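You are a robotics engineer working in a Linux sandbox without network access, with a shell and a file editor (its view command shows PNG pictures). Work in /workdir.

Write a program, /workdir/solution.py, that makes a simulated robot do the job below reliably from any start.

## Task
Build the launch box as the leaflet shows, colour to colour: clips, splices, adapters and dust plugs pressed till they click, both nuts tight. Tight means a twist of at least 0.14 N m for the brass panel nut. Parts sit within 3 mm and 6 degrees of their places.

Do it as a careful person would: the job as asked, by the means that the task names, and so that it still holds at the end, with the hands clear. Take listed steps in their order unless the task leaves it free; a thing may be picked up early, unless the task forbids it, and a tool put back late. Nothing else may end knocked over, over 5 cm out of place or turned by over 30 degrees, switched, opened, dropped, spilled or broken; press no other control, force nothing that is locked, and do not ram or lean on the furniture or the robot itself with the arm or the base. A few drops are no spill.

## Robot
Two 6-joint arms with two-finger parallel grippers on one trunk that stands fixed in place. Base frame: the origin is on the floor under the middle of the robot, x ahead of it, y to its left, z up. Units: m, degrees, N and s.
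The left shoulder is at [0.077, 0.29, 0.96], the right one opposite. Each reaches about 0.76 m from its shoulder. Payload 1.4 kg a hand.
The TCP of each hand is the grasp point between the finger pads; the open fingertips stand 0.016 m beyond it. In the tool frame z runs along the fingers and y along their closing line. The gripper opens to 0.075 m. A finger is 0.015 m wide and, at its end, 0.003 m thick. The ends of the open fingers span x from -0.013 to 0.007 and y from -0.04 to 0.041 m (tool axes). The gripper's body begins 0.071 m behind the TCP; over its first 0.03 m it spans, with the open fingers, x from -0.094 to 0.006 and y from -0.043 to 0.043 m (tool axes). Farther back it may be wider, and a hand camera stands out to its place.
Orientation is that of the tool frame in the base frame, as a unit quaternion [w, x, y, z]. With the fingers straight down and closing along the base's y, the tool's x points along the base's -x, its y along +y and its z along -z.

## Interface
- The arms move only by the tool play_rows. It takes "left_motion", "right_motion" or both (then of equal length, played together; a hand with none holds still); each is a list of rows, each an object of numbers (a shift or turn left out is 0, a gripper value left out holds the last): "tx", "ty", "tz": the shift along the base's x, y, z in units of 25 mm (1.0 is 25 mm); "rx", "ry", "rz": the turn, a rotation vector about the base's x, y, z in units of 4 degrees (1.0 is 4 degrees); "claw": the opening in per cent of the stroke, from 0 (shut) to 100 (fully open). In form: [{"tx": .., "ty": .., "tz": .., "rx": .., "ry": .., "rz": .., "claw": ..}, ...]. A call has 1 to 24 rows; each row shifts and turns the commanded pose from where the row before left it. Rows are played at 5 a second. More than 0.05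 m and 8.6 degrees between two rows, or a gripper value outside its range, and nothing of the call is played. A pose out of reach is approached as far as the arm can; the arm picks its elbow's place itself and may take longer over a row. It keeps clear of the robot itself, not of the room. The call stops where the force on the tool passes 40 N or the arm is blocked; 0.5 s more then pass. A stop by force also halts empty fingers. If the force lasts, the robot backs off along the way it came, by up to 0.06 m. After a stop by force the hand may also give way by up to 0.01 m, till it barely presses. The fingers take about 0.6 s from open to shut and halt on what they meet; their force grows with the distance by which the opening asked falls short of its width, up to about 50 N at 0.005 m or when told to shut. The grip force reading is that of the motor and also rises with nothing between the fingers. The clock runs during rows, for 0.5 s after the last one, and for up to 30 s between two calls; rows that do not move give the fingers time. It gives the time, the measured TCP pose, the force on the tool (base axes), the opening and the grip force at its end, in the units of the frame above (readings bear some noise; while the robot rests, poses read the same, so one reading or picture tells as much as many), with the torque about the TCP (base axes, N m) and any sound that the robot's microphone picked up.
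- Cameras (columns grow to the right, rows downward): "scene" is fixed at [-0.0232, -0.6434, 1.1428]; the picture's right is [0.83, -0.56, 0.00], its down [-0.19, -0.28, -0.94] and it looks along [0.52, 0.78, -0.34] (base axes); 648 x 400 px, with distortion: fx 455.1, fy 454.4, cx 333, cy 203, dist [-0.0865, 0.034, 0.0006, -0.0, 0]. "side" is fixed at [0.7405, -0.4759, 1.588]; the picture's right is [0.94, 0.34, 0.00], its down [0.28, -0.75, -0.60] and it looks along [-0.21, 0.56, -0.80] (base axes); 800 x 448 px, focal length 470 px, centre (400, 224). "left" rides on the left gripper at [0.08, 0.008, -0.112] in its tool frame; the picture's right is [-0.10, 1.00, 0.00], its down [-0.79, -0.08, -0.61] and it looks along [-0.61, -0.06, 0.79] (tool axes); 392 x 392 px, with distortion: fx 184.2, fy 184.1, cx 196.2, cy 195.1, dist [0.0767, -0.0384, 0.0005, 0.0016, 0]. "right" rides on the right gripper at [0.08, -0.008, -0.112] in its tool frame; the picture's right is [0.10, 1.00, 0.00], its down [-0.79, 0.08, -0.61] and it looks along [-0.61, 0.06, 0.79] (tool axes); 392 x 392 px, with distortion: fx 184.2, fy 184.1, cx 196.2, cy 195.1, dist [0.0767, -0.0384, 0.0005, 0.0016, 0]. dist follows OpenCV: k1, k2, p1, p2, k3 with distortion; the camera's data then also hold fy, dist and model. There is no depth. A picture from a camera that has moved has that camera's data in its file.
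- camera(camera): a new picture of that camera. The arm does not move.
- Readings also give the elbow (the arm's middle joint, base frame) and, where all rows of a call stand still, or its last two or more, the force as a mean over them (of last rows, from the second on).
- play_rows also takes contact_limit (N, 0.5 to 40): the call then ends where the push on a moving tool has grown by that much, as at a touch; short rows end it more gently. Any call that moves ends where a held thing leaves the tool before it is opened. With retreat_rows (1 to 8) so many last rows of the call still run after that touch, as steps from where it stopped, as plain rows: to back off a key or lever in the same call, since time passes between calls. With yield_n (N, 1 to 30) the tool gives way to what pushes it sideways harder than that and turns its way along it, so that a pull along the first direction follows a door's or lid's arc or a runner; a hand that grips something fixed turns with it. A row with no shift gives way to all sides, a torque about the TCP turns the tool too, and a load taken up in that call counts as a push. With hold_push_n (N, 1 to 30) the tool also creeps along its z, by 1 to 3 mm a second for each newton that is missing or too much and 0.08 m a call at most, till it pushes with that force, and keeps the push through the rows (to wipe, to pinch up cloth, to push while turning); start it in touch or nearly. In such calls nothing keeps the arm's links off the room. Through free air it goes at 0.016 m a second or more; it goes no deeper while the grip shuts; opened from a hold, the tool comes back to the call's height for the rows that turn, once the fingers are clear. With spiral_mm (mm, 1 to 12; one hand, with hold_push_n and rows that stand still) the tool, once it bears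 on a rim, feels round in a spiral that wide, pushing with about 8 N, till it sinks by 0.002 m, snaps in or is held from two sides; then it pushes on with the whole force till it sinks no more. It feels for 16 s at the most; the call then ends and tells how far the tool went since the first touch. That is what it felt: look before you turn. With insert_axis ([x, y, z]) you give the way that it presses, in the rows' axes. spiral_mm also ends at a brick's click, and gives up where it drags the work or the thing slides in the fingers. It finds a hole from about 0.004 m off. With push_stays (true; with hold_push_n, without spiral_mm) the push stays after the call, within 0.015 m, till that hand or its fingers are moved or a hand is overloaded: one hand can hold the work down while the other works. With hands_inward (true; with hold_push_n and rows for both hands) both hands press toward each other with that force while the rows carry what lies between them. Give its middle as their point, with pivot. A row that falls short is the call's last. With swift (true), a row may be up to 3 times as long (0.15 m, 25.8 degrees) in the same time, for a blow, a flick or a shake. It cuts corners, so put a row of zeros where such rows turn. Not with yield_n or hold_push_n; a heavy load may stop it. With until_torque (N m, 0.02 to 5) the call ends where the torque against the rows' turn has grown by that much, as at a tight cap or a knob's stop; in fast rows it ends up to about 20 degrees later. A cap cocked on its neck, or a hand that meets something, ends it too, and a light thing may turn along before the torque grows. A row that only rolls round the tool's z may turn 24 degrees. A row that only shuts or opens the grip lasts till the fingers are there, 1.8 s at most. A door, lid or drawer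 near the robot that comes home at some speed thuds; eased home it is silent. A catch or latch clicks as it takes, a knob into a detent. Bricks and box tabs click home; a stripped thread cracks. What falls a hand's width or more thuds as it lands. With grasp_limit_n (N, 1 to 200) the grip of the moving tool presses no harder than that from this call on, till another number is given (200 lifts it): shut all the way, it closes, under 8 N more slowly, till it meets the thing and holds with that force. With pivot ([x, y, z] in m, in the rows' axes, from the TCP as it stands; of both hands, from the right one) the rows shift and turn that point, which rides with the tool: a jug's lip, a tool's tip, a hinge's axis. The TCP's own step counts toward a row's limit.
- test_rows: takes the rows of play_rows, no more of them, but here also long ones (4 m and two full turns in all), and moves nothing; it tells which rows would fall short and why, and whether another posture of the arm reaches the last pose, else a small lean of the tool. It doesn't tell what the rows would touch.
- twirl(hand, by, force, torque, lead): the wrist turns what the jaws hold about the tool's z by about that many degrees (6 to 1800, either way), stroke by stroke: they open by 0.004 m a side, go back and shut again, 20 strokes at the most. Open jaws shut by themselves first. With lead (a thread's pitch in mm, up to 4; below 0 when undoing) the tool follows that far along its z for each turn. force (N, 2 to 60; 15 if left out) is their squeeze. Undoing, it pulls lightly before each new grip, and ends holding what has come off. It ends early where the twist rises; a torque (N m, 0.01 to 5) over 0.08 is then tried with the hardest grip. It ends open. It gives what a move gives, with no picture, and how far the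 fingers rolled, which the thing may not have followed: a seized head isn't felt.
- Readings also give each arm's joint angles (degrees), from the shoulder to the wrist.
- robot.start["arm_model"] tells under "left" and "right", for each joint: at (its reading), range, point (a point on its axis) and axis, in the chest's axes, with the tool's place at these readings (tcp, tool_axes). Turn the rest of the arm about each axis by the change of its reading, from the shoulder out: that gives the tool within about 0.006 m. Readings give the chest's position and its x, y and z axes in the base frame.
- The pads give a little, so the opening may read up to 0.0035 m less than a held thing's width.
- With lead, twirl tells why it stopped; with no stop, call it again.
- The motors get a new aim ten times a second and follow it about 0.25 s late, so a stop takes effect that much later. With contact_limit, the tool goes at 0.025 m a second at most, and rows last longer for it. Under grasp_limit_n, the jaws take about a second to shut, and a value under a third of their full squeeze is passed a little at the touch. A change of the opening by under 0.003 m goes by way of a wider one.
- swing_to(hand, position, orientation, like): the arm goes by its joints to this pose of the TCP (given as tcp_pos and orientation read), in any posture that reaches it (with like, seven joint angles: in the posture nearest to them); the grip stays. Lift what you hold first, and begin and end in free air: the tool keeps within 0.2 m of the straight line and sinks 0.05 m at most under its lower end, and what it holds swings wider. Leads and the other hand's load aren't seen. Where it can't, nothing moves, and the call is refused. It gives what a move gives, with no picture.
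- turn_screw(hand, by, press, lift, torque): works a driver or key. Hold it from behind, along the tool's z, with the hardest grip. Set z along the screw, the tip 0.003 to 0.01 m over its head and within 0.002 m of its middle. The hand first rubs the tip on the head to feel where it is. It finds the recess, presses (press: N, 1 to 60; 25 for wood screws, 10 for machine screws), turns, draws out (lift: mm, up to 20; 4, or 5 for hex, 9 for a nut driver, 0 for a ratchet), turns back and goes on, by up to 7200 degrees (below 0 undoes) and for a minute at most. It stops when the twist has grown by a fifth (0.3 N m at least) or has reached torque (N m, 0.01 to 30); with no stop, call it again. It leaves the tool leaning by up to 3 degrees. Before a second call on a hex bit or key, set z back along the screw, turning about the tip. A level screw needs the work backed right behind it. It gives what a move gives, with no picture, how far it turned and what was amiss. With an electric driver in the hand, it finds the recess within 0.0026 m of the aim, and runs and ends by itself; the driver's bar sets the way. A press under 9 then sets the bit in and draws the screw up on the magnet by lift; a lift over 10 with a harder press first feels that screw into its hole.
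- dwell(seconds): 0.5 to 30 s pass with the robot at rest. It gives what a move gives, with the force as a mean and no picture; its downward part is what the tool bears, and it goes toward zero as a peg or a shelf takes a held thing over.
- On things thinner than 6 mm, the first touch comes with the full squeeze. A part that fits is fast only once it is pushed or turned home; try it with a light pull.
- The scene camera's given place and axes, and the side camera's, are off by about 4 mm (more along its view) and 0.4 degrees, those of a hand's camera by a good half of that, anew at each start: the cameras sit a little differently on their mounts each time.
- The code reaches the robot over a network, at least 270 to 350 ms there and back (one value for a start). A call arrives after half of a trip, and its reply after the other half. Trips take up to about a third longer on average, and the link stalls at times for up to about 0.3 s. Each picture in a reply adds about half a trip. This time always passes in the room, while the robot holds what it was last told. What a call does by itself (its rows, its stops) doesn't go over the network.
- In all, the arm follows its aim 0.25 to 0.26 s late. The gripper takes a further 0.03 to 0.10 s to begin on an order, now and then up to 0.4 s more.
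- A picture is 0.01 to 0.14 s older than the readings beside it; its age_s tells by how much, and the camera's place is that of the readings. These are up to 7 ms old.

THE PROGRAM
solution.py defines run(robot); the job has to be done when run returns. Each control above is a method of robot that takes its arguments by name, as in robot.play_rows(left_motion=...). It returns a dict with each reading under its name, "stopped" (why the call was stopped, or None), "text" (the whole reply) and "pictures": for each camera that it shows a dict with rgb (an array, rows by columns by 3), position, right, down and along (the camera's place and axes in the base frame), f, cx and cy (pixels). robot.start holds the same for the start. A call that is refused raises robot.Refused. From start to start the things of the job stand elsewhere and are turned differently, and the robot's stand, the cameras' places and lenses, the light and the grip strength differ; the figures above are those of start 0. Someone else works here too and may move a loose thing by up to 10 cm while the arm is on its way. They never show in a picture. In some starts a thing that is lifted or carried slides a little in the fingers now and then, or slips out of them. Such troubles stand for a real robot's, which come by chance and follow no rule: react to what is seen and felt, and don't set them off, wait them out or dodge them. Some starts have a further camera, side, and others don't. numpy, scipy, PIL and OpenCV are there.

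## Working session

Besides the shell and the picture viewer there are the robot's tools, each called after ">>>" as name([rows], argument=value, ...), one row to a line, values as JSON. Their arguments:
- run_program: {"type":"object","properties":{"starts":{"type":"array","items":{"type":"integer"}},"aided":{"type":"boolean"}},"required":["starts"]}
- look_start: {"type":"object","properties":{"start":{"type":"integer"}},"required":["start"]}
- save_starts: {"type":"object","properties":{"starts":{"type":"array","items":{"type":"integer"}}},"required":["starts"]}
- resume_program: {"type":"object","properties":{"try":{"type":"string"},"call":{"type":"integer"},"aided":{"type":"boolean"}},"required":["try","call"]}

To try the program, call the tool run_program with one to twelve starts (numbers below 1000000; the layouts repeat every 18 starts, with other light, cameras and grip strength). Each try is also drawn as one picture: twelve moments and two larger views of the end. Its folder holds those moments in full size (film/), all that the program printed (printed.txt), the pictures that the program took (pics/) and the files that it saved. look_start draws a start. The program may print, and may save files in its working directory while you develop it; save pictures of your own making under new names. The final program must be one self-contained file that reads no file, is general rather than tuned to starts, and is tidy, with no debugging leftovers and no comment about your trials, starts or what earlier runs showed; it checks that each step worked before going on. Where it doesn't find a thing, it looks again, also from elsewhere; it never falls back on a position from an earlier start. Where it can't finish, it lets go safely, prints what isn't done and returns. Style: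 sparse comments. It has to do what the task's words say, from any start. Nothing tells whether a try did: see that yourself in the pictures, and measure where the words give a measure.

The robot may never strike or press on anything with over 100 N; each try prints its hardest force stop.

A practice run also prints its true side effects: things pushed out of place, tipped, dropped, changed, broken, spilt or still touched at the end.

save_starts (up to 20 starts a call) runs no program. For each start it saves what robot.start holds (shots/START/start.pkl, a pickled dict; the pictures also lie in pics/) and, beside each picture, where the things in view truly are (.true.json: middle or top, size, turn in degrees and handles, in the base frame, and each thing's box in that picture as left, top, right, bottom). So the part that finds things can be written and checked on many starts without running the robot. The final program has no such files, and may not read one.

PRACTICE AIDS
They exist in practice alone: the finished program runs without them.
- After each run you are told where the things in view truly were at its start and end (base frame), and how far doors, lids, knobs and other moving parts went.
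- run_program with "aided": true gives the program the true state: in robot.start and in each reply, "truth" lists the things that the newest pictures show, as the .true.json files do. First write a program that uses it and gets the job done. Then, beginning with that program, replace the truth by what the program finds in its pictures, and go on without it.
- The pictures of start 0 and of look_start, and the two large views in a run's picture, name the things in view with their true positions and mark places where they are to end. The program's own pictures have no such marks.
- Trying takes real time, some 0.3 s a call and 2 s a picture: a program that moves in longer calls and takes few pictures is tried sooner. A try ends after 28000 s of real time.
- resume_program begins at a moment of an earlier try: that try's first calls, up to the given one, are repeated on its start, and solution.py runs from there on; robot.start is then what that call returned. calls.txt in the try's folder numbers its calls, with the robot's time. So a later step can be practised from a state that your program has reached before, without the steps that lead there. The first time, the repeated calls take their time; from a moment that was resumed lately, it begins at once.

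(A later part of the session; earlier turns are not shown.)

```bash
cd /workdir && cat src/a_geom.py src/c_arm.py
```

```text
"""Builds the launch box: spools, hub clips, splices, panel, nuts, adapters, dust plugs.

The arms calibrate themselves on the case, bring it within upright reach and then fit each part
with an upright hand, aimed by what the hand camera sees of both the part and its seat.
"""
import itertools
from collections import namedtuple

import cv2
import numpy as np
from scipy.spatial import ConvexHull
from scipy.spatial.transform import Rotation

rad = np.radians
norm = np.linalg.norm
MM = 1e-3
UP = np.array([0.0, 0.0, 1.0])
TABLE = 0.74
SIGN = {'left': -1, 'right': 1}


# ---------------------------------------------------------------- geometry

def rot_x(a):
    c, s = np.cos(a), np.sin(a)
    return np.array([[1, 0, 0], [0, c, -s], [0, s, c]])


def rot_y(a):
    c, s = np.cos(a), np.sin(a)
    return np.array([[c, 0, s], [0, 1, 0], [-s, 0, c]])


def rot_z(a):
    c, s = np.cos(a), np.sin(a)
    return np.array([[c, -s, 0], [s, c, 0], [0, 0, 1]])


def rot(v):
    return cv2.Rodrigues(np.array(v, float))[0]


def rotvec(R):
    return Rotation.from_matrix(R).as_rotvec()


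def unit(v):
    return v / (norm(v, axis=-1, keepdims=True) + 1e-12)


def wrap(a, period=2 * np.pi):
    return (a + period / 2) % period - period / 2


def pose(R=None, p=(0, 0, 0)):
    T = np.eye(4)
    T[:3, 3] = p
    if R is not None:
        T[:3, :3] = R
    return T


def flat(x, y, yaw, z=TABLE):
    return pose(rot_z(yaw), (x, y, z))


def inv(T):
    return pose(T[:3, :3].T, -T[:3, :3].T @ T[:3, 3])


def apply(T, X):
    return np.asarray(X) @ T[:3, :3].T + T[:3, 3]


def twist(v):
    return pose(rot(v[3:]), v[:3])


def untwist(T):
    return np.r_[T[:3, 3], rotvec(T[:3, :3])]


def shifted(T, d):
    return pose(T[:3, :3], T[:3, 3] + d)


def turned(T, v, about):
    """T turned by the rotation vector v about a point, both in T's parent frame."""
    return pose(rot(v) @ T[:3, :3], about + rot(v) @ (T[:3, 3] - about))


def yaw_of(T):
    return np.arctan2(T[1, 0], T[0, 0])


def bearing(v):
    return np.arctan2(v[1], v[0])


def tilt_of(T):
    return np.arccos(np.clip(T[2, 2], -1, 1))


def aligning(a, b):
    """The least rotation vector that takes direction a to b."""
    c = np.cross(a, b)
    return unit(c) * np.arctan2(norm(c), np.dot(a, b))


def jacobian(f, x, step):
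    y = f(x)
    return y, np.column_stack([(f(x + e * step) - y) / step for e in np.eye(len(x))])


# ---------------------------------------------------------------- kinematics

TOOL = np.array([0.044, 0.0, 0.1663])
UPPER, FORE, FORE_RISE, WRIST = 0.264, 0.245, 0.06, 0.0739
Q_LOW, Q_HIGH = rad([-110, -40, 19, -88, -88, -118]), rad([110, 118, 170, 88, 88, 118])


def shoulder(side):
    return np.array([0.06, -0.3 * SIGN[side], 0.96])


def chain(side, q):
    """Points on the joint axes, the axes, and the tool's pose."""
    A = rot_z(q[0])
    p0 = shoulder(side)
    p1 = p0 + 0.02 * A[:, 0]
    p2 = p1 + A @ rot_y(q[1]) @ [0, 0, UPPER]
    p3 = p2 + A @ rot_y(q[1] + q[2]) @ [-FORE_RISE, 0, FORE]
    L = A @ rot_y(q[1] + q[2] + q[3])
    p4 = p3 + WRIST * L[:, 2]
    R = L @ rot_x(q[4]) @ rot_z(q[5])
    axes = np.array([UP, A[:, 1], A[:, 1], A[:, 1], L[:, 0], R[:, 2]])
    return np.array([p0, p1, p2, p3, p4, p4]), axes, pose(R, p4 + R @ TOOL)


def forward(side, q):
    return chain(side, q)[2]


def inverse(side, T):
    R = T[:3, :3]
    w = T[:3, 3] - R @ TOOL - shoulder(side)
    q1 = np.arctan2(w[1], w[0])
    M = rot_z(-q1) @ R
    q5 = -np.arcsin(np.clip(M[1, 2], -1, 1))
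    pitch = np.arctan2(M[0, 2], M[2, 2]) % (2 * np.pi)
    q6 = yaw_of((rot_y(pitch) @ rot_x(q5)).T @ M)
    r = np.hypot(w[0], w[1]) - 0.02 - WRIST * np.sin(pitch)
    u = w[2] - WRIST * np.cos(pitch)
    fore = np.hypot(FORE, FORE_RISE)
    c = (r * r + u * u - UPPER ** 2 - fore ** 2) / (2 * UPPER * fore)
    if abs(c) > 1:
        return None
    bend = np.arccos(c)
    q2 = np.arctan2(r, u) - np.arctan2(fore * np.sin(bend), UPPER + fore * c)
    q3 = bend + np.arctan2(FORE_RISE, FORE)
    return np.array([q1, q2, q3, pitch - q2 - q3, q5, q6])


def slack(q):
    """Degrees to the nearest joint limit."""
    return -90.0 if q is None else np.degrees(min((q - Q_LOW).min(), (Q_HIGH - q).min()))


def tool_jacobian(side, q):
    points, axes, T = chain(side, q)
    return np.vstack([np.cross(axes, T[:3, 3] - points).T, axes.T])


def gravity(side, q):
    """Rough torque of the arm's weight on each joint."""
    p, axes, T = chain(side, q)
    centres = np.array([p[0], (p[1] + p[2]) / 2, (p[2] + p[3]) / 2, (p[3] + p[4]) / 2,
                        p[4] + 0.03 * T[:3, 2], p[4] + 0.085 * T[:3, 2]])
    mass = np.array([0, 1.47, 0.98, 0.47, 0.4, 0.7])
    arm = np.cumsum((mass[:, None] * centres)[::-1], 0)[::-1] - np.cumsum(mass[::-1])[::-1, None] * p
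    return 9.81 * (axes[:, 1] * arm[:, 0] - axes[:, 0] * arm[:, 1])


def downward(yaw, pitch=0.0):
    """Fingers down, camera behind them as seen along yaw; pitch swings the fingertips ahead."""
    return rot_z(yaw) @ rot_y(-pitch) @ np.diag([-1.0, 1.0, -1.0])


# ---------------------------------------------------------------- arms

STROKE = 0.075
TIP = 0.0155
CHEST = np.array([0.06, 0.0, 0.96])
BACKLASH = rad([0.17, 0.04, 0, 0, 0.05, 0.03])
FRICTION = rad([0.26, 0.85, 0.55, 0.42, 0.35, 0.45])
READY = rad([0, 22, 85, 70, 0, 0])
STIFFNESS = np.array([150, 150, 150, 13, 13, 11])
SCATTER = rad([0.025, 0.09, 0.11, 0.07, 0.07, 0.03])


# Along a finger in the tool's frame: z, the x of its flared edge, its thickness (mm).
FINGER = np.array([(15.5, -5, 2), (0, -19, 4.5), (-20, -37, 11), (-40, -57, 21), (-50, -72, 27), (-58, -96, 33)])


def finger_points(width):
    out = []
    for z in np.r_[15.5:-1:-3.1, -4:-60:-6]:
        back, thick = (np.interp(-z, -FINGER[:, 0], FINGER[:, i]) for i in (1, 2))
        out += [(x, y, z) for x in np.linspace(back, 6, 4 + int(-back / 9)) for y in (0, thick)]
    one = np.array(out) * MM + [0, width / 2, 0]
    return np.r_[one, one * [1, -1, 1]]


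def hand_pieces(width):
    """The corners of the convex pieces that the hand's own camera sees of it."""
    rings = [np.array([(x, width / MM / 2 + y, z) for x in (back, 6) for y in (0, thick)]) for z, back, thick in FINGER]
    body = np.array(list(itertools.product((-96, 8), (-52, 52), (-56, -100))))
    return [np.r_[a, b] * [1, e, 1] * MM for a, b in zip(rings, rings[1:]) for e in (-1, 1)] + [body * MM]


def body_points():
    body = itertools.product(np.linspace(-96, 8, 7), np.linspace(-52, 52, 7), (-60, -95))
    camera = [(x + 13 * np.cos(a), y, z + 13 * np.sin(a)) for x, z in ((80, -112), (45, -125))
              for y in (-22, 0, 22) for a in np.arange(8) * np.pi / 4]
    wrist = itertools.product((-80, -8), (-36, 0, 36), (-130, -170))
    return np.array([*body, *camera, *wrist]) * MM


BODY = body_points()
FINGER_PAIR = finger_points(0.0)


def hand_points(width):
    side = np.repeat([1, -1], len(FINGER_PAIR) // 2)[:, None] * [0, width / 2, 0]
    return np.r_[FINGER_PAIR + side, BODY]


class Trouble(Exception):
    """A step went wrong in a way that looking again may mend."""


class Rig:
    """Kalman filter over the trunk's lean, each arm's errors and the places of case and panel."""
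    SLOT = {'left': np.r_[0:27, 54:57], 'right': np.r_[27:57], 'case': np.r_[57:60], 'panel': np.r_[60:63]}

    def __init__(self):
        # Per joint: offset, flex under gravity, play under gravity; then the camera's mount and the arm's base.
        mean = np.r_[rad([0] * 6 + [0, .05, .04, .2, .15, 0] + [0, 0, 0, .07, .08, 0] + [0] * 6), 0, 0, -4 * MM]
        spread = np.r_[rad([.5, .7, .8, 2.3, 1.3, 2.3, 0, .025, .07, .1, .2, 0, 0, 0, 0, .07, .04, .05]),
                       [2.2 * MM] * 3, rad([.25] * 3), 7 * MM, 4 * MM, 3 * MM]
        self.x = np.r_[mean, mean, 0, -0.015, 0, np.zeros(6)]
        self.P = np.diag(np.r_[spread, spread, 0.004, 0.006, 0.006, np.ones(6)] ** 2)

    def place(self, name):
        return flat(*self.x[self.SLOT[name]])

    def reset(self, name, T, shift=0.03, turn=0.2):
        i = self.SLOT[name]
        self.x[i] = T[0, 3], T[1, 3], yaw_of(T)
        self.P[i], self.P[:, i] = 0, 0
        self.P[i, i] = np.array([shift, shift, turn]) ** 2

    def update(self, view, name, M, information):
        """Takes in a sighting M of case or panel; False if it does not fit what is known."""
        arm = view.arm
        i = np.r_[self.SLOT[arm.side], self.SLOT[name]]

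        def misfit(v):
            camera = arm.tool_at(view.q, view.lash, v) @ twist(v[33:]) @ arm.mount(v)
            return untwist(inv(flat(*v[30:33])) @ camera @ M)

        x = self.x
        for _ in range(2):
            r, J = jacobian(misfit, np.r_[x[i], np.zeros(6)], 1e-5)
            noise = J[:, 33:] * np.repeat([0.4 * MM, rad(0.11)], 3)
            H = np.zeros((6, len(x)))
            H[:, i] = J[:, :33]
            S = H @ self.P @ H.T + noise @ noise.T + 4 * np.linalg.inv(information)
            gain = self.P @ H.T @ np.linalg.inv(S)
            surprise = r + H @ (self.x - x)
            x = self.x - gain @ surprise
        if surprise @ np.linalg.solve(S, surprise) > 40:
            return False
        self.x, self.P = x, self.P - gain @ S @ gain.T
        return True


def between(A, B, s):
    return pose(rot(s * rotvec(B[:3, :3] @ A[:3, :3].T)) @ A[:3, :3], A[:3, 3] + s * (B[:3, 3] - A[:3, 3]))


def gap(A, B):
    """Shift and turn from A to B in the base's axes."""
    return np.r_[B[:3, 3] - A[:3, 3], rotvec(B[:3, :3] @ A[:3, :3].T)]


def apart(A, B, shift, degrees):
    return norm(gap(A, B) / np.repeat([shift, rad(degrees)], 3))


class Arm:
    """q holds the joints as read, aim the joints as commanded, tool the true pose of the TCP."""
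    WEIGHT = np.array([1 / MM, 1 / MM, 0.6 / MM, 1 / rad(1.6), 1 / rad(1.6), 1 / rad(1.0)])

    def __init__(self, robot, side, rig):
        self.robot, self.side, self.rig = robot, side, rig
        self.base = shoulder(side)
        self.lash = np.zeros(6)
        self.stiction = FRICTION[:, None] * [-1, 1] - rad([0, 0.2, 0, 0.05, 0, 0])[:, None]
        self.load, self.weight, self.held_width = None, 0.0, 0.0
        self.clicks, self.clear = 0, True
        self.q = None
        self.read(robot.start)
        self.aim = self.q
        self.camera = inv(forward(side, self.q)) @ View(robot.start['pictures'][side]).T

    def read(self, reply):
        j, e = reply[self.side + '_joint angles'], SIGN[self.side]
        w, *xyz = reply[self.side + '_orientation']
        q = self.fused(rad([e * j[0], j[1], j[3], j[4], e * (j[5] - 90), e * j[6]]),
                       pose(Rotation.from_quat([*xyz, w]).as_matrix(), reply[self.side + '_tcp_pos']), rad(0.04))
        if self.q is not None:
            self.lash = np.clip(self.lash - (q - self.q), -BACKLASH, BACKLASH)
        self.q, self.reply = q, reply
        self.width = reply[self.side + '_grip_width']
        self.force = np.array(reply[self.side + '_force'])
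        self.clicks += 'snap' in reply['text']

    def call(self, control, **arguments):
        self.clear = False
        try:
            self.read(getattr(self.robot, control)(**arguments))
        except self.robot.Refused as refusal:
            raise Trouble(f'{control} was refused: {refusal}')

    @property
    def lag(self):
        """How far each joint's command must lead, backward and forward, to move it."""
        if not self.weight:
            return self.stiction
        return self.stiction + (self.levers(self.load.local)[2] * self.weight / STIFFNESS)[:, None]

    def fused(self, q, T, turn):
        """Joint angles that agree best with their rounded readings and with the tool's pose."""
        weight = 1 / np.repeat([0.07 * MM, turn], 3)
        J = tool_jacobian(self.side, q) * weight[:, None]
        return q + np.linalg.solve(J.T @ J + np.eye(6) / rad(0.04) ** 2, J.T @ (gap(forward(self.side, q), T) * weight))

    def error(self, q, lash, x=None):
        x = self.rig.x[Rig.SLOT[self.side]] if x is None else x
        g = gravity(self.side, q)
        return x[:6] + x[6:12] * g + x[12:18] * np.tanh(g / 0.05) + lash

    def tool_at(self, q, lash, x=None):
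        return self.trunk(x) @ forward(self.side, q + self.error(q, lash, x))

    def trunk(self, x=None):
        x = self.rig.x[Rig.SLOT[self.side]] if x is None else x
        return shifted(turned(np.eye(4), x[27:30], CHEST), x[24:27])

    def mount(self, x=None):
        x = self.rig.x[Rig.SLOT[self.side]] if x is None else x
        return self.camera @ twist(x[18:24])

    @property
    def tool(self):
        return self.tool_at(self.q, self.lash)

    def strain(self, T):
        """A cost for being near the joints' limits or full stretch at T."""
        q = inverse(self.side, inv(self.trunk()) @ T)
        if q is not None:
            q = q - self.rig.x[Rig.SLOT[self.side]][:6]
        if slack(q) < 2.5:
            return np.inf
        return 4 * np.exp(np.maximum(Q_LOW - q, q - Q_HIGH) / rad([8, 8, 16, 6, 20, 8])).sum()

    def above(self, T, height):
        """The pose from which a dip by that height ends at T."""
        q = self.solve(T)
        if q is None:
            raise Trouble('a pose is out of reach')
        return self.tool_at(q + np.eye(6)[1] * height / tool_jacobian(self.side, q)[2, 1], 0)

    def solve(self, T):
        """Joint readings that put the true TCP at T, or None."""
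        q = inverse(self.side, inv(self.trunk()) @ T)
        return None if q is None else q - self.error(q - self.error(q, 0), 0)

    def play(self, stops, opening=None, pace=0.04, **options):
        """Commands a run through joint vectors, in rows no longer than pace; returns the last reply."""
        aims, turn = [self.aim], rad(18 if options.get('swift') else 8)
        for q in stops:
            q0 = aims[-1]
            poses = [forward(self.side, q0 + (q - q0) * s) for s in np.linspace(0, 1, 9)]
            steps = np.array([gap(a, b) for a, b in zip(poses, poses[1:])])
            n = int(8 * max(norm(steps[:, :3], axis=1).max() / pace, norm(steps[:, 3:], axis=1).max() / turn)) + 1
            aims += [q0 + (q - q0) * (k + 1) / n for k in range(n)]
        for first in range(0, len(aims) - 1, 24):
            part = aims[first:first + 25]
            poses = [forward(self.side, q) for q in part]
            rows = [dict(zip(('tx', 'ty', 'tz', 'rx', 'ry', 'rz'), (gap(a, b) / np.repeat([0.025, rad(4)], 3)).tolist()))
                    for a, b in zip(poses, poses[1:])]
            if opening is not None:
                rows[0]['claw'] = float(np.clip(100 * opening / STROKE, 0, 100))
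            self.call('play_rows', **{self.side + '_motion': rows}, **options)
            self.aim, reply = part[-1], self.reply
            stop = reply['stopped'] or 'out of reach' in reply['text'] and 'out of reach'
            if stop:
                self.relax()
                if 'until_torque' in options:
                    break
                raise Trouble(f'the {self.side} arm stopped: {stop}')
        return reply

    def grip(self, opening, **options):
        self.play([self.aim], opening, **options)

    def push(self, force):
        self.call('play_rows', **{self.side + '_motion': [{}] * 10}, hold_push_n=force)

    def sweep(self, stops, opening=None, pace=0.04):
        self.play(stops, opening, pace, **({} if self.load else {'swift': True}))
        for _ in range(3):
            if abs(self.aim - self.q).max() > rad(2.5):
                self.call('dwell', seconds=0.5)
        self.lash = -BACKLASH * np.tanh((self.aim - self.q) / rad(0.1))

    def swing(self, aim):
        """Sets the joints' aims exactly, which rows do not."""
        aim, e = np.clip(aim, Q_LOW + rad(0.3), Q_HIGH - rad(0.3)), SIGN[self.side]
        T, a = forward(self.side, aim), np.degrees(aim).tolist()
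        *xyz, w = Rotation.from_matrix(T[:3, :3]).as_quat().tolist()
        self.call('swing_to', hand=self.side, position=T[:3, 3].tolist(), orientation=[w, *xyz],
                  like=[e * a[0], a[1], 0.0, a[2], a[3], 90 + e * a[4], e * a[5]])
        self.aim = aim

    def relax(self):
        """Commands the arm to where it is, so that no joint is about to slip."""
        self.swing(self.q + self.lag.mean(1))

    def levers(self, grip=np.eye(4)):
        points, axes, T = chain(self.side, self.q + self.error(self.q, 0))
        return np.vstack([np.cross(axes, (T @ grip)[:3, 3] - points).T, axes.T])

    def correction(self, goal, grip=np.eye(4), weight=WEIGHT, joints=range(6), later=()):
        """The joint turns that gain more than their stick and slip would cost, and the present miss.

        Joints in later are left for a later move but count as free."""
        J, e = self.levers(grip) * weight[:, None], gap(self.tool @ grip, goal) * weight
        scatter = (norm(J, axis=0) * SCATTER) ** 2
        options = []
        for n in range(len(joints) + 1):
            for free in map(list, itertools.combinations(joints, n)):
                dq = np.zeros(6)
                dq[free + list(later)] = np.linalg.lstsq(J[:, free + list(later)], e, rcond=1e-4)[0]
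                rest = e - J @ dq
                beyond = np.maximum(Q_LOW - self.q - dq, self.q + dq - Q_HIGH) + rad(1.5)
                dq[list(later)] = 0
                options.append((rest @ rest + scatter[free].sum() + 1e4 * (beyond[free] > 0).sum(), dq, rest))
        return min(options, key=lambda o: o[0])[1], options[0][2] / weight

    def lead(self, way):
        return way * np.maximum(way * np.where(way > 0, self.lag[:, 1], self.lag[:, 0]), way * (self.aim - self.q))

    def learn(self, way, before):
        trail = self.aim - self.q - (self.lag - self.stiction)[:, 0]
        for j in np.flatnonzero(way * (self.q - before) > rad(0.05)):
            seen = way[j] * np.clip(way[j] * trail[j], 0.2 * FRICTION[j], 1.8 * FRICTION[j])
            self.stiction[j, int(way[j] > 0)] += 0.3 * (seen - self.stiction[j, int(way[j] > 0)])

    def nudge(self, dq, free_air=True):
        """Turns joints by dq, allowing for friction and backlash; the others keep their aim."""
        way, before = np.sign(dq), self.q
        self.swing(np.where(way, self.q + dq + self.lash + way * BACKLASH + self.lead(way), self.aim))
        if free_air:
            self.learn(way, before)

    def dip(self, depth, grip=np.eye(4), free_air=False):
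        """Lowers or lifts by the shoulder alone, along an arc that is known beforehand."""
        self.nudge(np.eye(6)[1] * -depth / self.levers(grip)[2, 1], free_air)

    def glide(self, goal, pace=0.012, opening=None, free_air=True):
        """A straight move in which each joint's command leads by its friction."""
        start, before = self.tool, self.q
        d = gap(start, goal)
        n = int(max(norm(d[:3]) / pace, norm(d[3:]) / rad(300 * pace))) + 1
        q, aims, lag = before, [], self.lag
        way = np.sign(self.correction(goal)[0]) if norm(d[:3]) < 0.03 else np.ones(6)
        free = way != 0
        for k in range(n):
            T, last = between(start, goal, (k + 1) / n), q
            for _ in range(4):
                J = tool_jacobian(self.side, q) * self.WEIGHT[:, None] * free
                e = gap(self.tool_at(q, np.where(free, -BACKLASH * way, self.lash)), T) * self.WEIGHT
                step = np.linalg.lstsq(J, e, rcond=1e-4)[0]
                q = np.clip(q + step / max(1, abs(step).max() / 0.1), Q_LOW + rad(1), Q_HIGH - rad(1))
                way = np.where(q > last, 1, -1) * free
            lead = np.where(way > 0, lag[:, 1], lag[:, 0])
            if k == 0:
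                aims.append(np.where(free, before + 0.8 * lead, self.aim))
            aims.append(np.where(free, np.clip(q + lead, Q_LOW, Q_HIGH), self.aim))
        self.play(aims, opening)
        if free_air:
            self.learn(way, before)

    def roll(self, start, angle, about, **options):
        """Turns the tool from the pose start about an upright axis."""
        steps = np.linspace(0, angle, int(abs(angle) / rad(14 if options.get('swift') else 6)) + 2)
        path = [self.solve(turned(start, UP * a, about)) for a in steps]
        if any(q is None for q in path):
            raise Trouble('no room to turn the wrist')
        path = np.array(path) + (self.q - path[0]) * np.linspace(1, 0, len(path))[:, None] ** 4
        way = np.tanh(np.gradient(path, axis=0) / rad(0.05))
        return self.play(path + self.lag.mean(1) + way * (0.4 * np.ptp(self.lag, axis=1) + BACKLASH), **options)

    def settle(self, goal, grip=np.eye(4), weight=WEIGHT, tolerance=1.0, tries=5, **joints):
        """Nudges until the weighted miss is within tolerance; returns that miss."""
        for left in range(tries, -1, -1):
            dq, miss = self.correction(goal, grip, weight, **joints)
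            if not left or norm(miss * weight) < tolerance or not dq.any():
                return miss
            self.nudge(dq)

    def look(self):
        """A picture taken with the arm at rest."""
        for _ in range(5):
            view, before = View(self.robot.camera(camera=self.side)['pictures'][self.side]), self.q
            view.q = self.q = self.fused(self.q, view.T @ inv(self.camera), rad(0.02))
            if apart(forward(self.side, before) @ self.camera, view.T, 0.6 * MM, 0.3) < 1:
                break
            self.call('dwell', seconds=0.5)
        view.arm, view.lash, view.width = self, self.lash, self.width
        self.locate(view)
        return view

    def locate(self, view):
        view.tool = self.tool_at(view.q, view.lash)
        view.T = view.tool @ self.mount()
        view.fingers = view.covered([apply(view.tool, X) for X in hand_pieces(view.width + 1.5 * MM)])
        view.hand = view.hidden = grown(view.fingers, 3)
```

```bash
cd /workdir && cat src/d_world.py tmp/dev.py tmp/w.py
```

```text
# ---------------------------------------------------------------- what stands where

FREE = np.eye(6)
CASE, PANEL = Model(case_solids()), Model(panel_solids())
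SHUT_CASE = Model(case_solids(), raised(panel_solids(), LEDGE))
SEATED_PANEL = Model(panel_solids(), raised(case_solids(), -LEDGE))
FORM = dict(SHAPE, case=CASE, panel=PANEL)
KINDS = {RED: ['clip'], ORANGE: ['spool'], PURPLE: ['splice'], WARM: ['spool', 'nut', 'adapter', 'plug'],
         GREEN: ['adapter', 'plug'], TEAL: ['adapter', 'plug'], BLUE: ['adapter', 'plug']}
AREA = dict(spool=2500e-6, clip=500e-6, splice=300e-6, nut=470e-6, adapter=400e-6, plug=200e-6)
BRASS_SATURATION = 0.44
TRAY_FLOOR = 6 * MM
CELL = 0.005
CELLS = np.stack(np.meshgrid(np.arange(0.24, 0.88, CELL), np.arange(-0.52, 0.78, CELL), TABLE), -1)[:, :, 0]


class Thing:
    """A part, the case, the panel or a fixture. Its pose is kept relative to the thing or arm that it is on."""

    def __init__(self, kind, hue=None, T=None, form=None):
        self.kind, self.hue, self.local, self.own_form = kind, hue, T, form
        self.on = self.taken = None
        self.blobs, self.failed = [], []
        self.known = False

    @property
    def form(self):
        return self.own_form or FORM[self.kind]

    @property
    def held(self):
        return isinstance(self.on, Arm)

    @property
    def T(self):
        return self.local if self.on is None else (self.on.tool if self.held else self.on.T) @ self.local

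    @property
    def centre(self):
        return apply(self.T, self.form.middle)

    @property
    def hull(self):
        return apply(self.T, self.form.hull)

    @property
    def lift(self):
        return self.hull[:, 2].min() - TABLE

    @property
    def girth(self):
        return norm((self.hull - self.centre)[:, :2], axis=1).max()

    def spacing(self, X):
        """How far points are from the thing's footprint."""
        if self.kind in SHAPE:
            return norm(X[..., :2] - self.centre[:2], axis=-1) - self.girth
        d = abs(apply(inv(self.T), X)[..., :2]) - self.form.size[:2] / 2
        return norm(np.maximum(d, 0), axis=-1) + np.minimum(d.max(-1), 0)

    def put(self, T):
        if isinstance(self.on, Thing):
            self.on.put(T @ inv(self.local))
        else:
            self.local = inv(self.on.tool) @ T if self.held else T

    def doubt(self, kind):
        """How unlike that kind the part's blobs are."""
        if self.known:
            return 0.0 if kind == self.kind else np.inf
        area = np.median([b.area(self.centre) for b in self.blobs])
        brass = np.median([b.saturation for b in self.blobs]) > BRASS_SATURATION
        off_colour = self.hue == WARM and kind != 'spool' and brass != (kind == 'nut')
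        return 3 * abs(np.log(area / AREA[kind])) + off_colour + 1 / len(self.blobs)

    def sighted(self, blob, height):
        self.blobs.append(blob)
        centre = triangulate(self.blobs, height)
        self.local = pose(p=centre - self.form.middle)
        self.kind = min(KINDS[self.hue], key=self.doubt)
        self.local = pose(p=centre - self.form.middle)


def triangulate(blobs, height, weight=0.03):
    across = [np.eye(3) - np.outer(b.ray, b.ray) for b in blobs]
    return np.linalg.solve(sum(across) + weight * np.outer(UP, UP),
                           sum(A @ b.eye for A, b in zip(across, blobs)) + weight * height * UP)


def rests(kind, leaning):
    """The orientations in which a part can come to rest, each with the turns to try and a handicap."""
    shape, full = SHAPE[kind], rad(np.arange(0, 360, 22.5))
    turns = full[:1] if shape.lathed else full[:8]
    if leaning:
        slants = [rot_y(rad(a)) @ rot_z(rad(b)) for a in (35, 130) for b in ([0] if shape.lathed else [0, 90])]
        return [(R, full, 1.5) for R in slants] + [(np.eye(3), turns, 1.4)]
    overturned = [(rot_x(np.pi), turns, 1.35)] if kind in ('nut', 'clip', 'splice') else []
    return [(np.eye(3), turns, 1.0)] + [(R, full, 1.15) for R in shape.sides()] + overturned


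def fixture(X):
    """A tray or the leaflet as a box round its outline X. Only the leaflet's near side lies on the table."""
    leaflet = X[:, 0].max() > 0.8

    def bulk(R):
        return (X @ R)[:, 0].mean() - (X @ R)[:, 0].min() if leaflet else np.ptp(X @ R, axis=0)[:2].prod()

    R = min((rot_z(a) for a in rad(range(-45, 45))), key=bulk)
    low, high = (X @ R).min(0), (X @ R).max(0)
    dx, dy, _ = (high - low) / MM + 4
    solids = [box(0, 0, 0, 50, dx, dy)] if leaflet else [box(0, 0, 0, 6, dx, dy), box(0, 0, 0, 15, dx - 16, dy - 16)]
    return Thing('leaflet' if leaflet else 'tray', T=pose(R, R @ (low + high) / 2), form=Solids(solids))


def clearance(X, thing, cap):
    near = X[norm(X - thing.centre, axis=1) < thing.form.radius + cap]
    return min(cap, thing.form.distances(apply(inv(thing.T), near)).min()) if len(near) else cap


class Bench:
    """All that is known of the table top."""

    def __init__(self):
        self.case, self.panel = Thing('case'), Thing('panel')
        self.parts, self.fixtures, self.reserved, self.strays = [], [], [], []
        self.edges = None

    @property
    def frames(self):
        return [t for t in (self.case, self.panel) if t.local is not None]

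    @property
    def things(self):
        return self.frames + self.parts + self.fixtures

    @property
    def loose(self):
        return [p for p in self.parts if p.on is None]

    @property
    def shut(self):
        return self.panel.on is self.case

    def model(self, frame):
        return frame.form if not self.shut else SHUT_CASE if frame is self.case else SEATED_PANEL

    def on_show(self):
        """The held part and those fitted parts that the panel does not cover."""
        return [p for p in self.parts if p.on and (not self.shut or p.kind in ('nut', 'adapter', 'plug'))]

    def first_hit(self, eye, rays):
        """How far each ray goes before it meets case or panel."""
        return np.min([np.full(len(rays), np.inf)] + [
            f.form.cast(apply(inv(f.T), eye), rays @ f.T[:3, :3])[0] for f in self.frames], axis=0)

    def open_to(self, eye, X, margin):
        return self.first_hit(eye, unit(X - eye)) > norm(X - eye, axis=1) - margin

    def in_plain_sight(self, eye, centre, radius):
        return self.open_to(eye, centre + radius * np.r_[[[0, 0, 0]], FREE[:2, :3], -FREE[:2, :3]], radius).all()

    # ------------------------------------------------------------ case and panel

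    def marks(self, frame):
        if frame is self.panel:
            return [(CLASS[k], c) for _, c, _, k in PANEL.paint]
        wound = {p.hue for p in self.parts if p.on is self.case and p.kind == 'spool'}
        return [(CLASS[k], np.array([x, y, 30 if CLASS[k] in wound else 9]) * MM) for k, (x, y) in HUBS.items()]

    def guesses(self, view, frame):
        """Poses of the frame that put its coloured marks on blobs."""
        marks, z = self.marks(frame), TABLE if frame.local is None else frame.T[2, 3]
        blobs = {hue: view.blobs(hue)[:6] for hue, _ in marks}
        out = []
        for (hue_a, a), (hue_b, b) in itertools.combinations(marks, 2):
            for A, B in itertools.product(blobs[hue_a], blobs[hue_b]):
                A, B = A.at_height(z + a[2]), B.at_height(z + b[2])
                if norm(b - a) > 0.07 and abs(norm((B - A)[:2]) / norm((b - a)[:2]) - 1) < 0.16:
                    R = rot_z(bearing(B - A) - bearing(b - a))
                    T = pose(R, (A + B) / 2 - R @ (a + b) / 2)
                    uv = np.int32(np.clip(view.pixel(apply(T, [c for _, c in marks])) + 0.5, 0, view.size - 1))
                    hits = np.mean(view.colours[uv[:, 1], uv[:, 0]] == [hue for hue, _ in marks])
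                    if hits >= 0.5 or frame is self.case:
                        out.append((hits, T))
        return [T for _, T in sorted(out, key=lambda o: -o[0])[:4]]

    def spot(self, view, frame, spread, least=130, search=True):
        """The frame's pose in the camera's frame, the share of its edges met, and the information on it."""
        model, camera = self.model(frame), inv(view.T)
        pieces = [apply(p.T, np.vstack(rings(s))) for p in self.on_show() for s in p.form.solids]
        if frame is self.case and not self.shut and self.panel.local is not None and self.panel.lift > 0.02:
            pieces.append(self.panel.hull)
        view.hidden = view.hand | view.covered(pieces, 3)
        fits = [(None, 0.0, None)]
        if frame.local is not None:
            fits.append(fit_edges(view, model, camera @ frame.T, (6, 4, 2.5, 2), spread, least))
        if search and fits[-1][1] < 0.7 and not (self.shut and frame is self.case):
            for T, turn in itertools.product(self.guesses(view, frame), rad([0, -7, 7])):
                if fits[-1][1] < 0.7:
                    fits.append(fit_edges(view, model, camera @ T @ pose(rot_z(turn)), (9, 6, 4, 2.5, 2),
                                          np.maximum(spread, [0.02, 0.02, 0, 0, 0, 0.1]), max(least, 130)))
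        return max(fits, key=lambda f: f[1])

    def track(self, view, frame, **options):
        """Updates where the frame stands; returns its pose as this view has it, or None."""
        M, score, _ = self.spot(view, frame, [5 * MM, 5 * MM, 1.5 * MM, rad(0.4), rad(0.4), rad(2)], **options)
        if score < 0.58:
            return None
        T = view.T @ M
        frame.put(flat(T[0, 3], T[1, 3], yaw_of(T), TABLE if frame.local is None else frame.T[2, 3]))
        return T

    def calibrate(self, view):
        """Feeds the view's sightings of case and panel to the rig; tells whether one was taken."""
        rig, taken = view.arm.rig, False
        for frame in (self.case, self.panel):
            M, score, information = self.spot(view, frame, [0.02] * 3 + [0.08] * 3)
            if score < 0.62 or norm(M[:3, 3]) > 0.42:
                continue
            T = view.T @ M
            fits = frame.local is not None and rig.update(view, frame.kind, M, information)
            if not fits and (frame.local is None or score > 0.7 and norm(gap(frame.T, T)[:2]) > 0.015):
                rig.reset(frame.kind, T)
                fits = rig.update(view, frame.kind, M, information)
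            if fits:
                frame.put(rig.place(frame.kind))
                view.arm.locate(view)
                taken = True
        return taken

    # ------------------------------------------------------------ the table

    def chart(self, views):
        """Finds the table's extent and the white things on it: trays and the leaflet."""
        seen, tint, white = np.zeros((3,) + CELLS.shape[:2])
        for view in views:
            uv = view.pixel(CELLS)
            view.hidden = view.hand | view.covered([t.hull for t in self.frames], 3)
            shown = view.shows(uv) & (norm(CELLS - view.T[:3, 3], axis=-1) < 0.45)
            shown &= (CELLS - view.T[:3, 3]) @ view.T[:3, 2] > 0.05
            uv = np.int32(uv[shown] + 0.5)
            rgb = cv2.blur(view.balanced, (3, 3))[uv[:, 1], uv[:, 0]]
            light, saturation = rgb.mean(1), hue_saturation(rgb)[1]
            seen[shown] += 1
            tint[shown] += (rgb[:, 2] - rgb[:, 0]) / (light + 6)
            white[shown] += (saturation < 0.25) & (light > 1.5 * np.percentile(np.r_[light[saturation < 0.2], 100], 35))
        tint = np.ma.array(tint / np.maximum(seen, 1), mask=seen == 0)
        x, y = CELLS[0, :, 0], CELLS[:, 0, 1]
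        ahead, across = np.ma.median(tint[abs(y - 0.1) < 0.4], 0), np.ma.median(tint[:, abs(x - 0.55) < 0.18], 1)
        near, left = (np.where((p - np.ma.median(ahead)).filled(1) > 0.06, 1, -1) for p in (ahead, across[::-1]))
        self.edges = np.array([x[np.cumsum(near).argmax()], y[::-1][np.cumsum(left).argmax()]])
        self.fixtures = []
        white = cv2.morphologyEx(np.uint8((white > 0.5 * seen) & (self.from_edge(CELLS) > 0)), cv2.MORPH_CLOSE, np.ones((3, 3)))
        for contour in cv2.findContours(white, cv2.RETR_EXTERNAL, cv2.CHAIN_APPROX_NONE)[0]:
            if cv2.contourArea(contour) * CELL ** 2 > 0.002:
                self.fixtures.append(fixture(CELLS[contour[:, 0, 1], contour[:, 0, 0]]))

    def from_edge(self, X):
        return np.minimum(X[..., 0] - self.edges[0], self.edges[1] - X[..., 1])

    # ------------------------------------------------------------ small parts

    def paint(self, view, hue, but=None):
        """Where this colour shows without there being a loose part."""
        pieces = [p.hull for p in self.on_show() if p.hue == hue and p is not but]
        for frame in self.frames:
            marks = frame.form.paint[:1] if self.shut and frame is self.case else frame.form.paint
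            pieces += [apply(frame.T, np.vstack(rings(s))) for s in marks if CLASS[s[3]] == hue]
        return view.covered(pieces, 4)

    def height_for(self, blob):
        """The likely height of a blob's middle."""
        on_panel = self.shut and self.case.spacing(blob.at_height(TABLE + 0.06)) < 0
        return TABLE + (0.06 if on_panel else 0.01)

    def in_print(self, X):
        return any(t.kind == 'leaflet' and t.spacing(X) < -4 * MM for t in self.fixtures)

    def notice(self, view):
        """Adds the loose parts that the view shows and forgets those that it shows to be gone."""
        eye = view.T[:3, 3]
        for hue in HUES:
            loose, met = [p for p in self.loose if p.hue == hue], []
            paint = self.paint(view, hue)
            for blob in view.blobs(hue, paint):
                part = min(loose, key=lambda p: blob.miss(p.centre) - p.form.radius, default=None)
                if part is None or blob.miss(part.centre) > part.form.radius + 7 * MM:
                    X = blob.at_height(self.height_for(blob))
                    plausible = (blob.whole and self.from_edge(X) > 0 and X[0] < 0.8 and X[1] > -0.55 and norm(X - eye) < 0.42
                                 and 90e-6 < blob.area(X) < 5000e-6 and not self.in_print(X)
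                                 and not any(k == hue and blob.miss(Y) < 0.012 for k, Y in self.strays))
                    if not plausible:
                        continue
                    part = Thing(KINDS[hue][0], hue)
                    loose.append(part)
                    self.parts.append(part)
                if part not in met and not part.known and blob.whole:
                    part.sighted(blob, self.height_for(blob))
                met.append(part)
            for part in loose:
                if self.in_print(part.centre) or part not in met and self.surely_gone(view, part, paint):
                    self.parts.remove(part)

    def surely_gone(self, view, part, paint):
        eye, place = view.T[:3, 3], view.covered([part.hull], 2)
        screen = view.covered([t.hull for t in self.things if t.held], 3)
        return (norm(part.centre - eye) < 0.34 and view.shows(view.pixel(part.hull), 6).all() and place.any()
                and not (view.hand | screen | paint | (view.colours > 0))[place].any()
                and self.in_plain_sight(eye, part.centre, 6 * MM))

    def blob_of(self, view, part):
        centre, radius = part.centre, part.form.radius
        near = [b for b in view.blobs(part.hue, self.paint(view, part.hue, part)) if b.miss(centre) < radius + 7 * MM]
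        return max(near, key=lambda b: b.angle * np.exp(-(b.miss(centre) / radius) ** 2), default=None)

    def patch(self, view, part, centre, radius):
        eye, screened = view.T[:3, 3], view.fingers.copy()
        if not part.held and not self.in_plain_sight(eye, centre, radius):
            v, u = np.nonzero(view.covered([centre + radius * np.r_[np.eye(3), -np.eye(3)] * 1.8]))
            near = self.first_hit(eye, view.rays(np.c_[u, v]) @ view.T[:3, :3].T) < norm(centre - eye) - radius
            screened[v[near], u[near]] = True
        others = [p.hull for p in self.loose if p.hue == part.hue and p is not part]
        return Patch(view, part.hue, centre, radius, screened, self.paint(view, part.hue, part) | view.covered(others, 3))

    def identify(self, part, views):
        """Finds a part's kind and pose from two views; False if they show no such part."""
        blobs = [self.blob_of(view, part) for view in views]
        if None in blobs:
            return False
        X = triangulate(blobs, part.centre[2], 0.003)
        if max(b.miss(X) for b in blobs) > 5 * MM:
            return False
        big = np.mean([b.area(X) for b in blobs]) > 1000e-6
        kinds = KINDS[part.hue]
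        if part.hue == WARM:
            brass = np.mean([b.saturation for b in blobs]) > BRASS_SATURATION
            kinds = ['spool'] if big else ['nut'] if brass else ['adapter', 'plug']
        patches = [self.patch(view, part, X, max(SHAPE[k].radius for k in kinds) + 3 * MM) for view in views]
        fits = []
        for leaning, kind in itertools.product((False, True), kinds):
            if leaning and (big or min(f[0] for f in fits) < 0.05):
                break
            shape, freedom = SHAPE[kind], list(range(6)) if leaning else [0, 1, 2, 5]
            for R, turns, handicap in rests(kind, leaning):
                trials = [pose(rot_z(a) @ R, X - rot_z(a) @ R @ shape.middle) for a in turns]
                T = min(trials, key=lambda T: sum(np.sum(p.misfit(shape, T) ** 2) for p in patches))
                T, cost = fit_part(shape, patches, T, FREE[freedom], np.repeat([0.01, 0.5], 3)[freedom], 4 + 3 * leaning)
                fits.append((cost * handicap, kind, T))
        cost, kind, T = min(fits, key=lambda f: f[0])
        if cost > 0.35:
            return False
        part.kind, part.local, part.known = kind, T, True
        self.ground(part)
        return True

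    def ground(self, part):
        """Sets a part down on the table or on a tray unless something else may bear it."""
        under = [t for t in self.things if t is not part and t.spacing(part.centre) < 3 * MM]
        on_tray = any(t.kind == 'tray' and t.spacing(part.centre) < -6 * MM for t in under)
        floor = TRAY_FLOOR if on_tray else 0.0
        if not under or part.lift < floor + 2.5 * MM:
            part.put(shifted(part.T, UP * (floor - part.lift)))

    def refit(self, view, part, rise=0.3, turns=(UP,)):
        """Corrects a part's pose across the line of sight; rise weighs height against place. False: not there."""
        blob = self.blob_of(view, part)
        if blob is None:
            return False
        T, ray = part.T, unit(part.centre - view.T[:3, 3])
        side = unit(np.cross(UP, ray))
        ways = np.array([side, unit(np.cross(ray, side) * [1, 1, rise ** 2])])
        if blob.whole and blob.miss(part.centre) > 4 * MM + 0.1 * part.form.radius:
            steps = np.linalg.solve(np.column_stack([*ways, -blob.ray]), blob.eye - part.centre)
            T = shifted(T, steps[:2] @ ways)
        turns = [a for a in turns if not part.form.lathed or abs(a @ T[:3, 2]) < 0.9]
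        freedom = [np.r_[w, 0, 0, 0] for w in ways] + [np.r_[0, 0, 0, a] for a in turns]
        patch = self.patch(view, part, apply(T, part.form.middle), part.form.radius + 4 * MM)
        T, cost = fit_part(part.form, [patch], T, freedom, [0.01] * 2 + [0.2] * len(turns))
        if cost < 0.3:
            part.put(T)
        return cost < 0.3
# ---- development wrapper
import pickle, time, os, sys, traceback
np.set_printoptions(precision=2, suppress=True, linewidth=200)
deg = np.degrees
LOG = []
def note(r):
    return [l for l in r['text'].split('\n') if l and not l.startswith(('time:', 'left_', 'right_', 'chest', 'left joints', 'right joints', 'stopped'))]
class Spy:
    def __init__(s, robot): s.r = robot; s.start = robot.start; s.n = 0; s.truth = robot.start.get('truth'); s.tag = ''; s.Refused = robot.Refused; s.t = 0
    def __getattr__(s, name):
        if name.startswith('_'): raise AttributeError(name)
        def call(**kw):
            r = getattr(s.r, name)(**kw); s.n += 1
            if name == 'camera': s.pic = r['pictures'][kw['camera']]; s.truth = r.get('truth')
            else:
                s.t = r['time']
                if note(r) or r['stopped']: print('  !', s.n, name, r['stopped'], str(note(r))[:150])
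            return r
        return call
_look = Arm.look
def look(a):
    v = _look(a); r = a.robot
    if hasattr(r, 'pic'):
        v.index = len(LOG); LOG.append(dict(kind='cam', tag='%s %s' % (r.tag, sys._getframe(1).f_code.co_name), h=a.side, pic=r.pic, truth=r.truth, T=v.T, tool=v.tool, q=v.q, lash=v.lash, width=v.width, n=r.n, t=r.t))
    return v
Arm.look = look
# ---- development run
import functools, builtins
TRACE = sys.stdout if 'fake' in os.getcwd() else open('trace.txt', 'w')
def print(*a): builtins.print(*a, file=TRACE, flush=True)
def brief(t):
    if t is None or t.local is None: return '-'
    return '%s/%s(%.0f,%.0f,%.1f y%.0f t%.0f)' % (t.kind, t.hue, *(t.centre[:2] * 1e3), t.lift * 1e3, deg(yaw_of(t.T)), deg(tilt_of(t.T)))
DEPTH = [0]
def traced(name):
    f = getattr(Job, name)
    @functools.wraps(f)
    def g(job, *a, **k):
        r = job.left.robot; t0 = time.process_time()
        args = ' '.join(x.name if isinstance(x, Step) else brief(x) if isinstance(x, Thing) else x.side if isinstance(x, Arm) else 'G(c%.1f p%.0f o%.0f)' % (x.cost, deg(np.arccos(-x.tool[2, 2])), x.opening * 1e3) if isinstance(x, Grasp) else '' for x in a)
        print('%5.0f #%d %s%s %s' % (r.t, r.n, ' ' * DEPTH[0], name, args)); DEPTH[0] += 1
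        if name in ('do', 'search') and (len(NT) >= MAXT[0] or r.t > MAXT[1]): raise Enough()
        if name == 'do':
            r.tag = a[0].name; save(job, 'st_%d' % r.n)
        try: out = f(job, *a, **k)
        finally: DEPTH[0] -= 1
        if name == 'inspect': print('         ', ' ' * DEPTH[0], '->', out, brief(a[0]))
        if name == 'take': print('         ', ' ' * DEPTH[0], '-> width %.1f' % (a[0].width * 1e3), 'grip', untwist(inv(a[2].grip) @ a[1].local) / np.repeat([MM, rad(1)], 3))
        if name == 'survey': print('  case', brief(job.bench.case), 'panel', brief(job.bench.panel), '\n  ', ' '.join(brief(p) for p in job.bench.parts + job.bench.fixtures))
        return out
    setattr(Job, name, g)
for n in 'survey search bring_case locate inspect take set_down shift clear fit tighten do'.split(): traced(n)
def save(job, name):
    if 'S' not in sys.modules or sys.modules['S'].Job is not Job:
        import types
        m = sys.modules['S'] = types.ModuleType('S'); m.__dict__.update(globals())
        for v in list(globals().values()):
            if isinstance(v, type) and v.__module__ == __name__: v.__module__ = 'S'
    r = job.left.robot
    for a in (job.left, job.right): a.robot = None
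    try: pickle.dump(job, open(name + '.pkl', 'wb'))
    except Exception as e: print('save failed', e)
    for a in (job.left, job.right): a.robot = r
def touched(job, step, aim, mouth, touches, sunk):
    arm = job.left; D = inv(mouth) @ touches[-1] @ arm.load.local
    print('         touch %d aim' % len(touches), (aim - mouth)[:2, 3] / MM, 'at', D[:2, 3] / MM, 'rot', deg(rotvec(D[:3, :3])), 'sunk %.1f' % (sunk / MM), 'F', arm.force, 'J6 %.0f' % deg(arm.q[5]), 'yaw %.0f' % deg(yaw_of(touches[-1])))
Job.touched = touched
def run(robot):
    r = Spy(robot); job = Job(r); JOB.append(job)
    try: job.build()
    except Enough: print('ENOUGH')
    except Exception: print(traceback.format_exc())
    finally:
        print('END t %.0f calls %d cpu %.0f pics %d' % (r.t, r.n, time.process_time(), len(LOG)))
        builtins.print('troubles', len(NT), 'last', r.tag)
        if 'fake' not in os.getcwd(): pickle.dump(LOG, open('log.pkl', 'wb'))
JOB = []
def overlay(job, view, k=2):
    img = cv2.resize(np.uint8(view.rgb), None, fx=k, fy=k, interpolation=cv2.INTER_CUBIC); b = job.bench
    def dots(uv, c):
        for u, v in (uv + .5) * k - .5: cv2.circle(img, (int(u * 16), int(v * 16)), 10, c, -1, cv2.LINE_AA, 4)
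    for f in b.frames:
        try: dots(view.pixel(apply(f.T, visible_edges(view, b.model(f), inv(view.T) @ f.T)[0])), (0, 255, 0))
        except Exception: pass
    for p in b.parts:
        if (p.centre - view.T[:3, 3]) @ view.T[:3, 2] > .03: dots(view.pixel(p.hull), (255, 255, 255) if p.on else (255, 0, 255))
    return img
_ti = Trouble.__init__
def ti(self, *a):
    _ti(self, *a)
    if JOB and VIEW:
        NT.append(1); n = JOB[0].left.robot.n; cv2.imwrite('trouble_%d.png' % n, overlay(JOB[0], VIEW[0])[..., ::-1]); save(JOB[0], 'tr_%d' % n)
Trouble.__init__ = ti
VIEW = []; NT = []; MAXT = [6, 2600]
class Enough(Exception): pass
_look2 = Arm.look
def look2(a):
    v = _look2(a); VIEW[:] = [v]; LOG[-1]['tag'] = '%s %s' % (a.robot.tag, sys._getframe(1).f_code.co_name)
    if JOB: LOG[-1]['things'] = [(t.kind, t.hue, t.T.copy(), 'held' if t.held else t.on and t.on.kind) for t in JOB[0].bench.frames + JOB[0].bench.parts]
    return v
Arm.look = look2
_spot = Bench.spot
def spot(b, view, frame, *a, **k):
    out = _spot(b, view, frame, *a, **k)
    if hasattr(view, 'index'): LOG[view.index].setdefault('spot', []).append((frame.kind, out[0], out[1]))
    if out[1] < .68 and sys._getframe(1).f_code.co_name != 'calibrate' and sys._getframe(2).f_code.co_name != 'search': print('            weak %s %.2f pic %d' % (frame.kind, out[1], view.index))
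    return out
Bench.spot = spot
```

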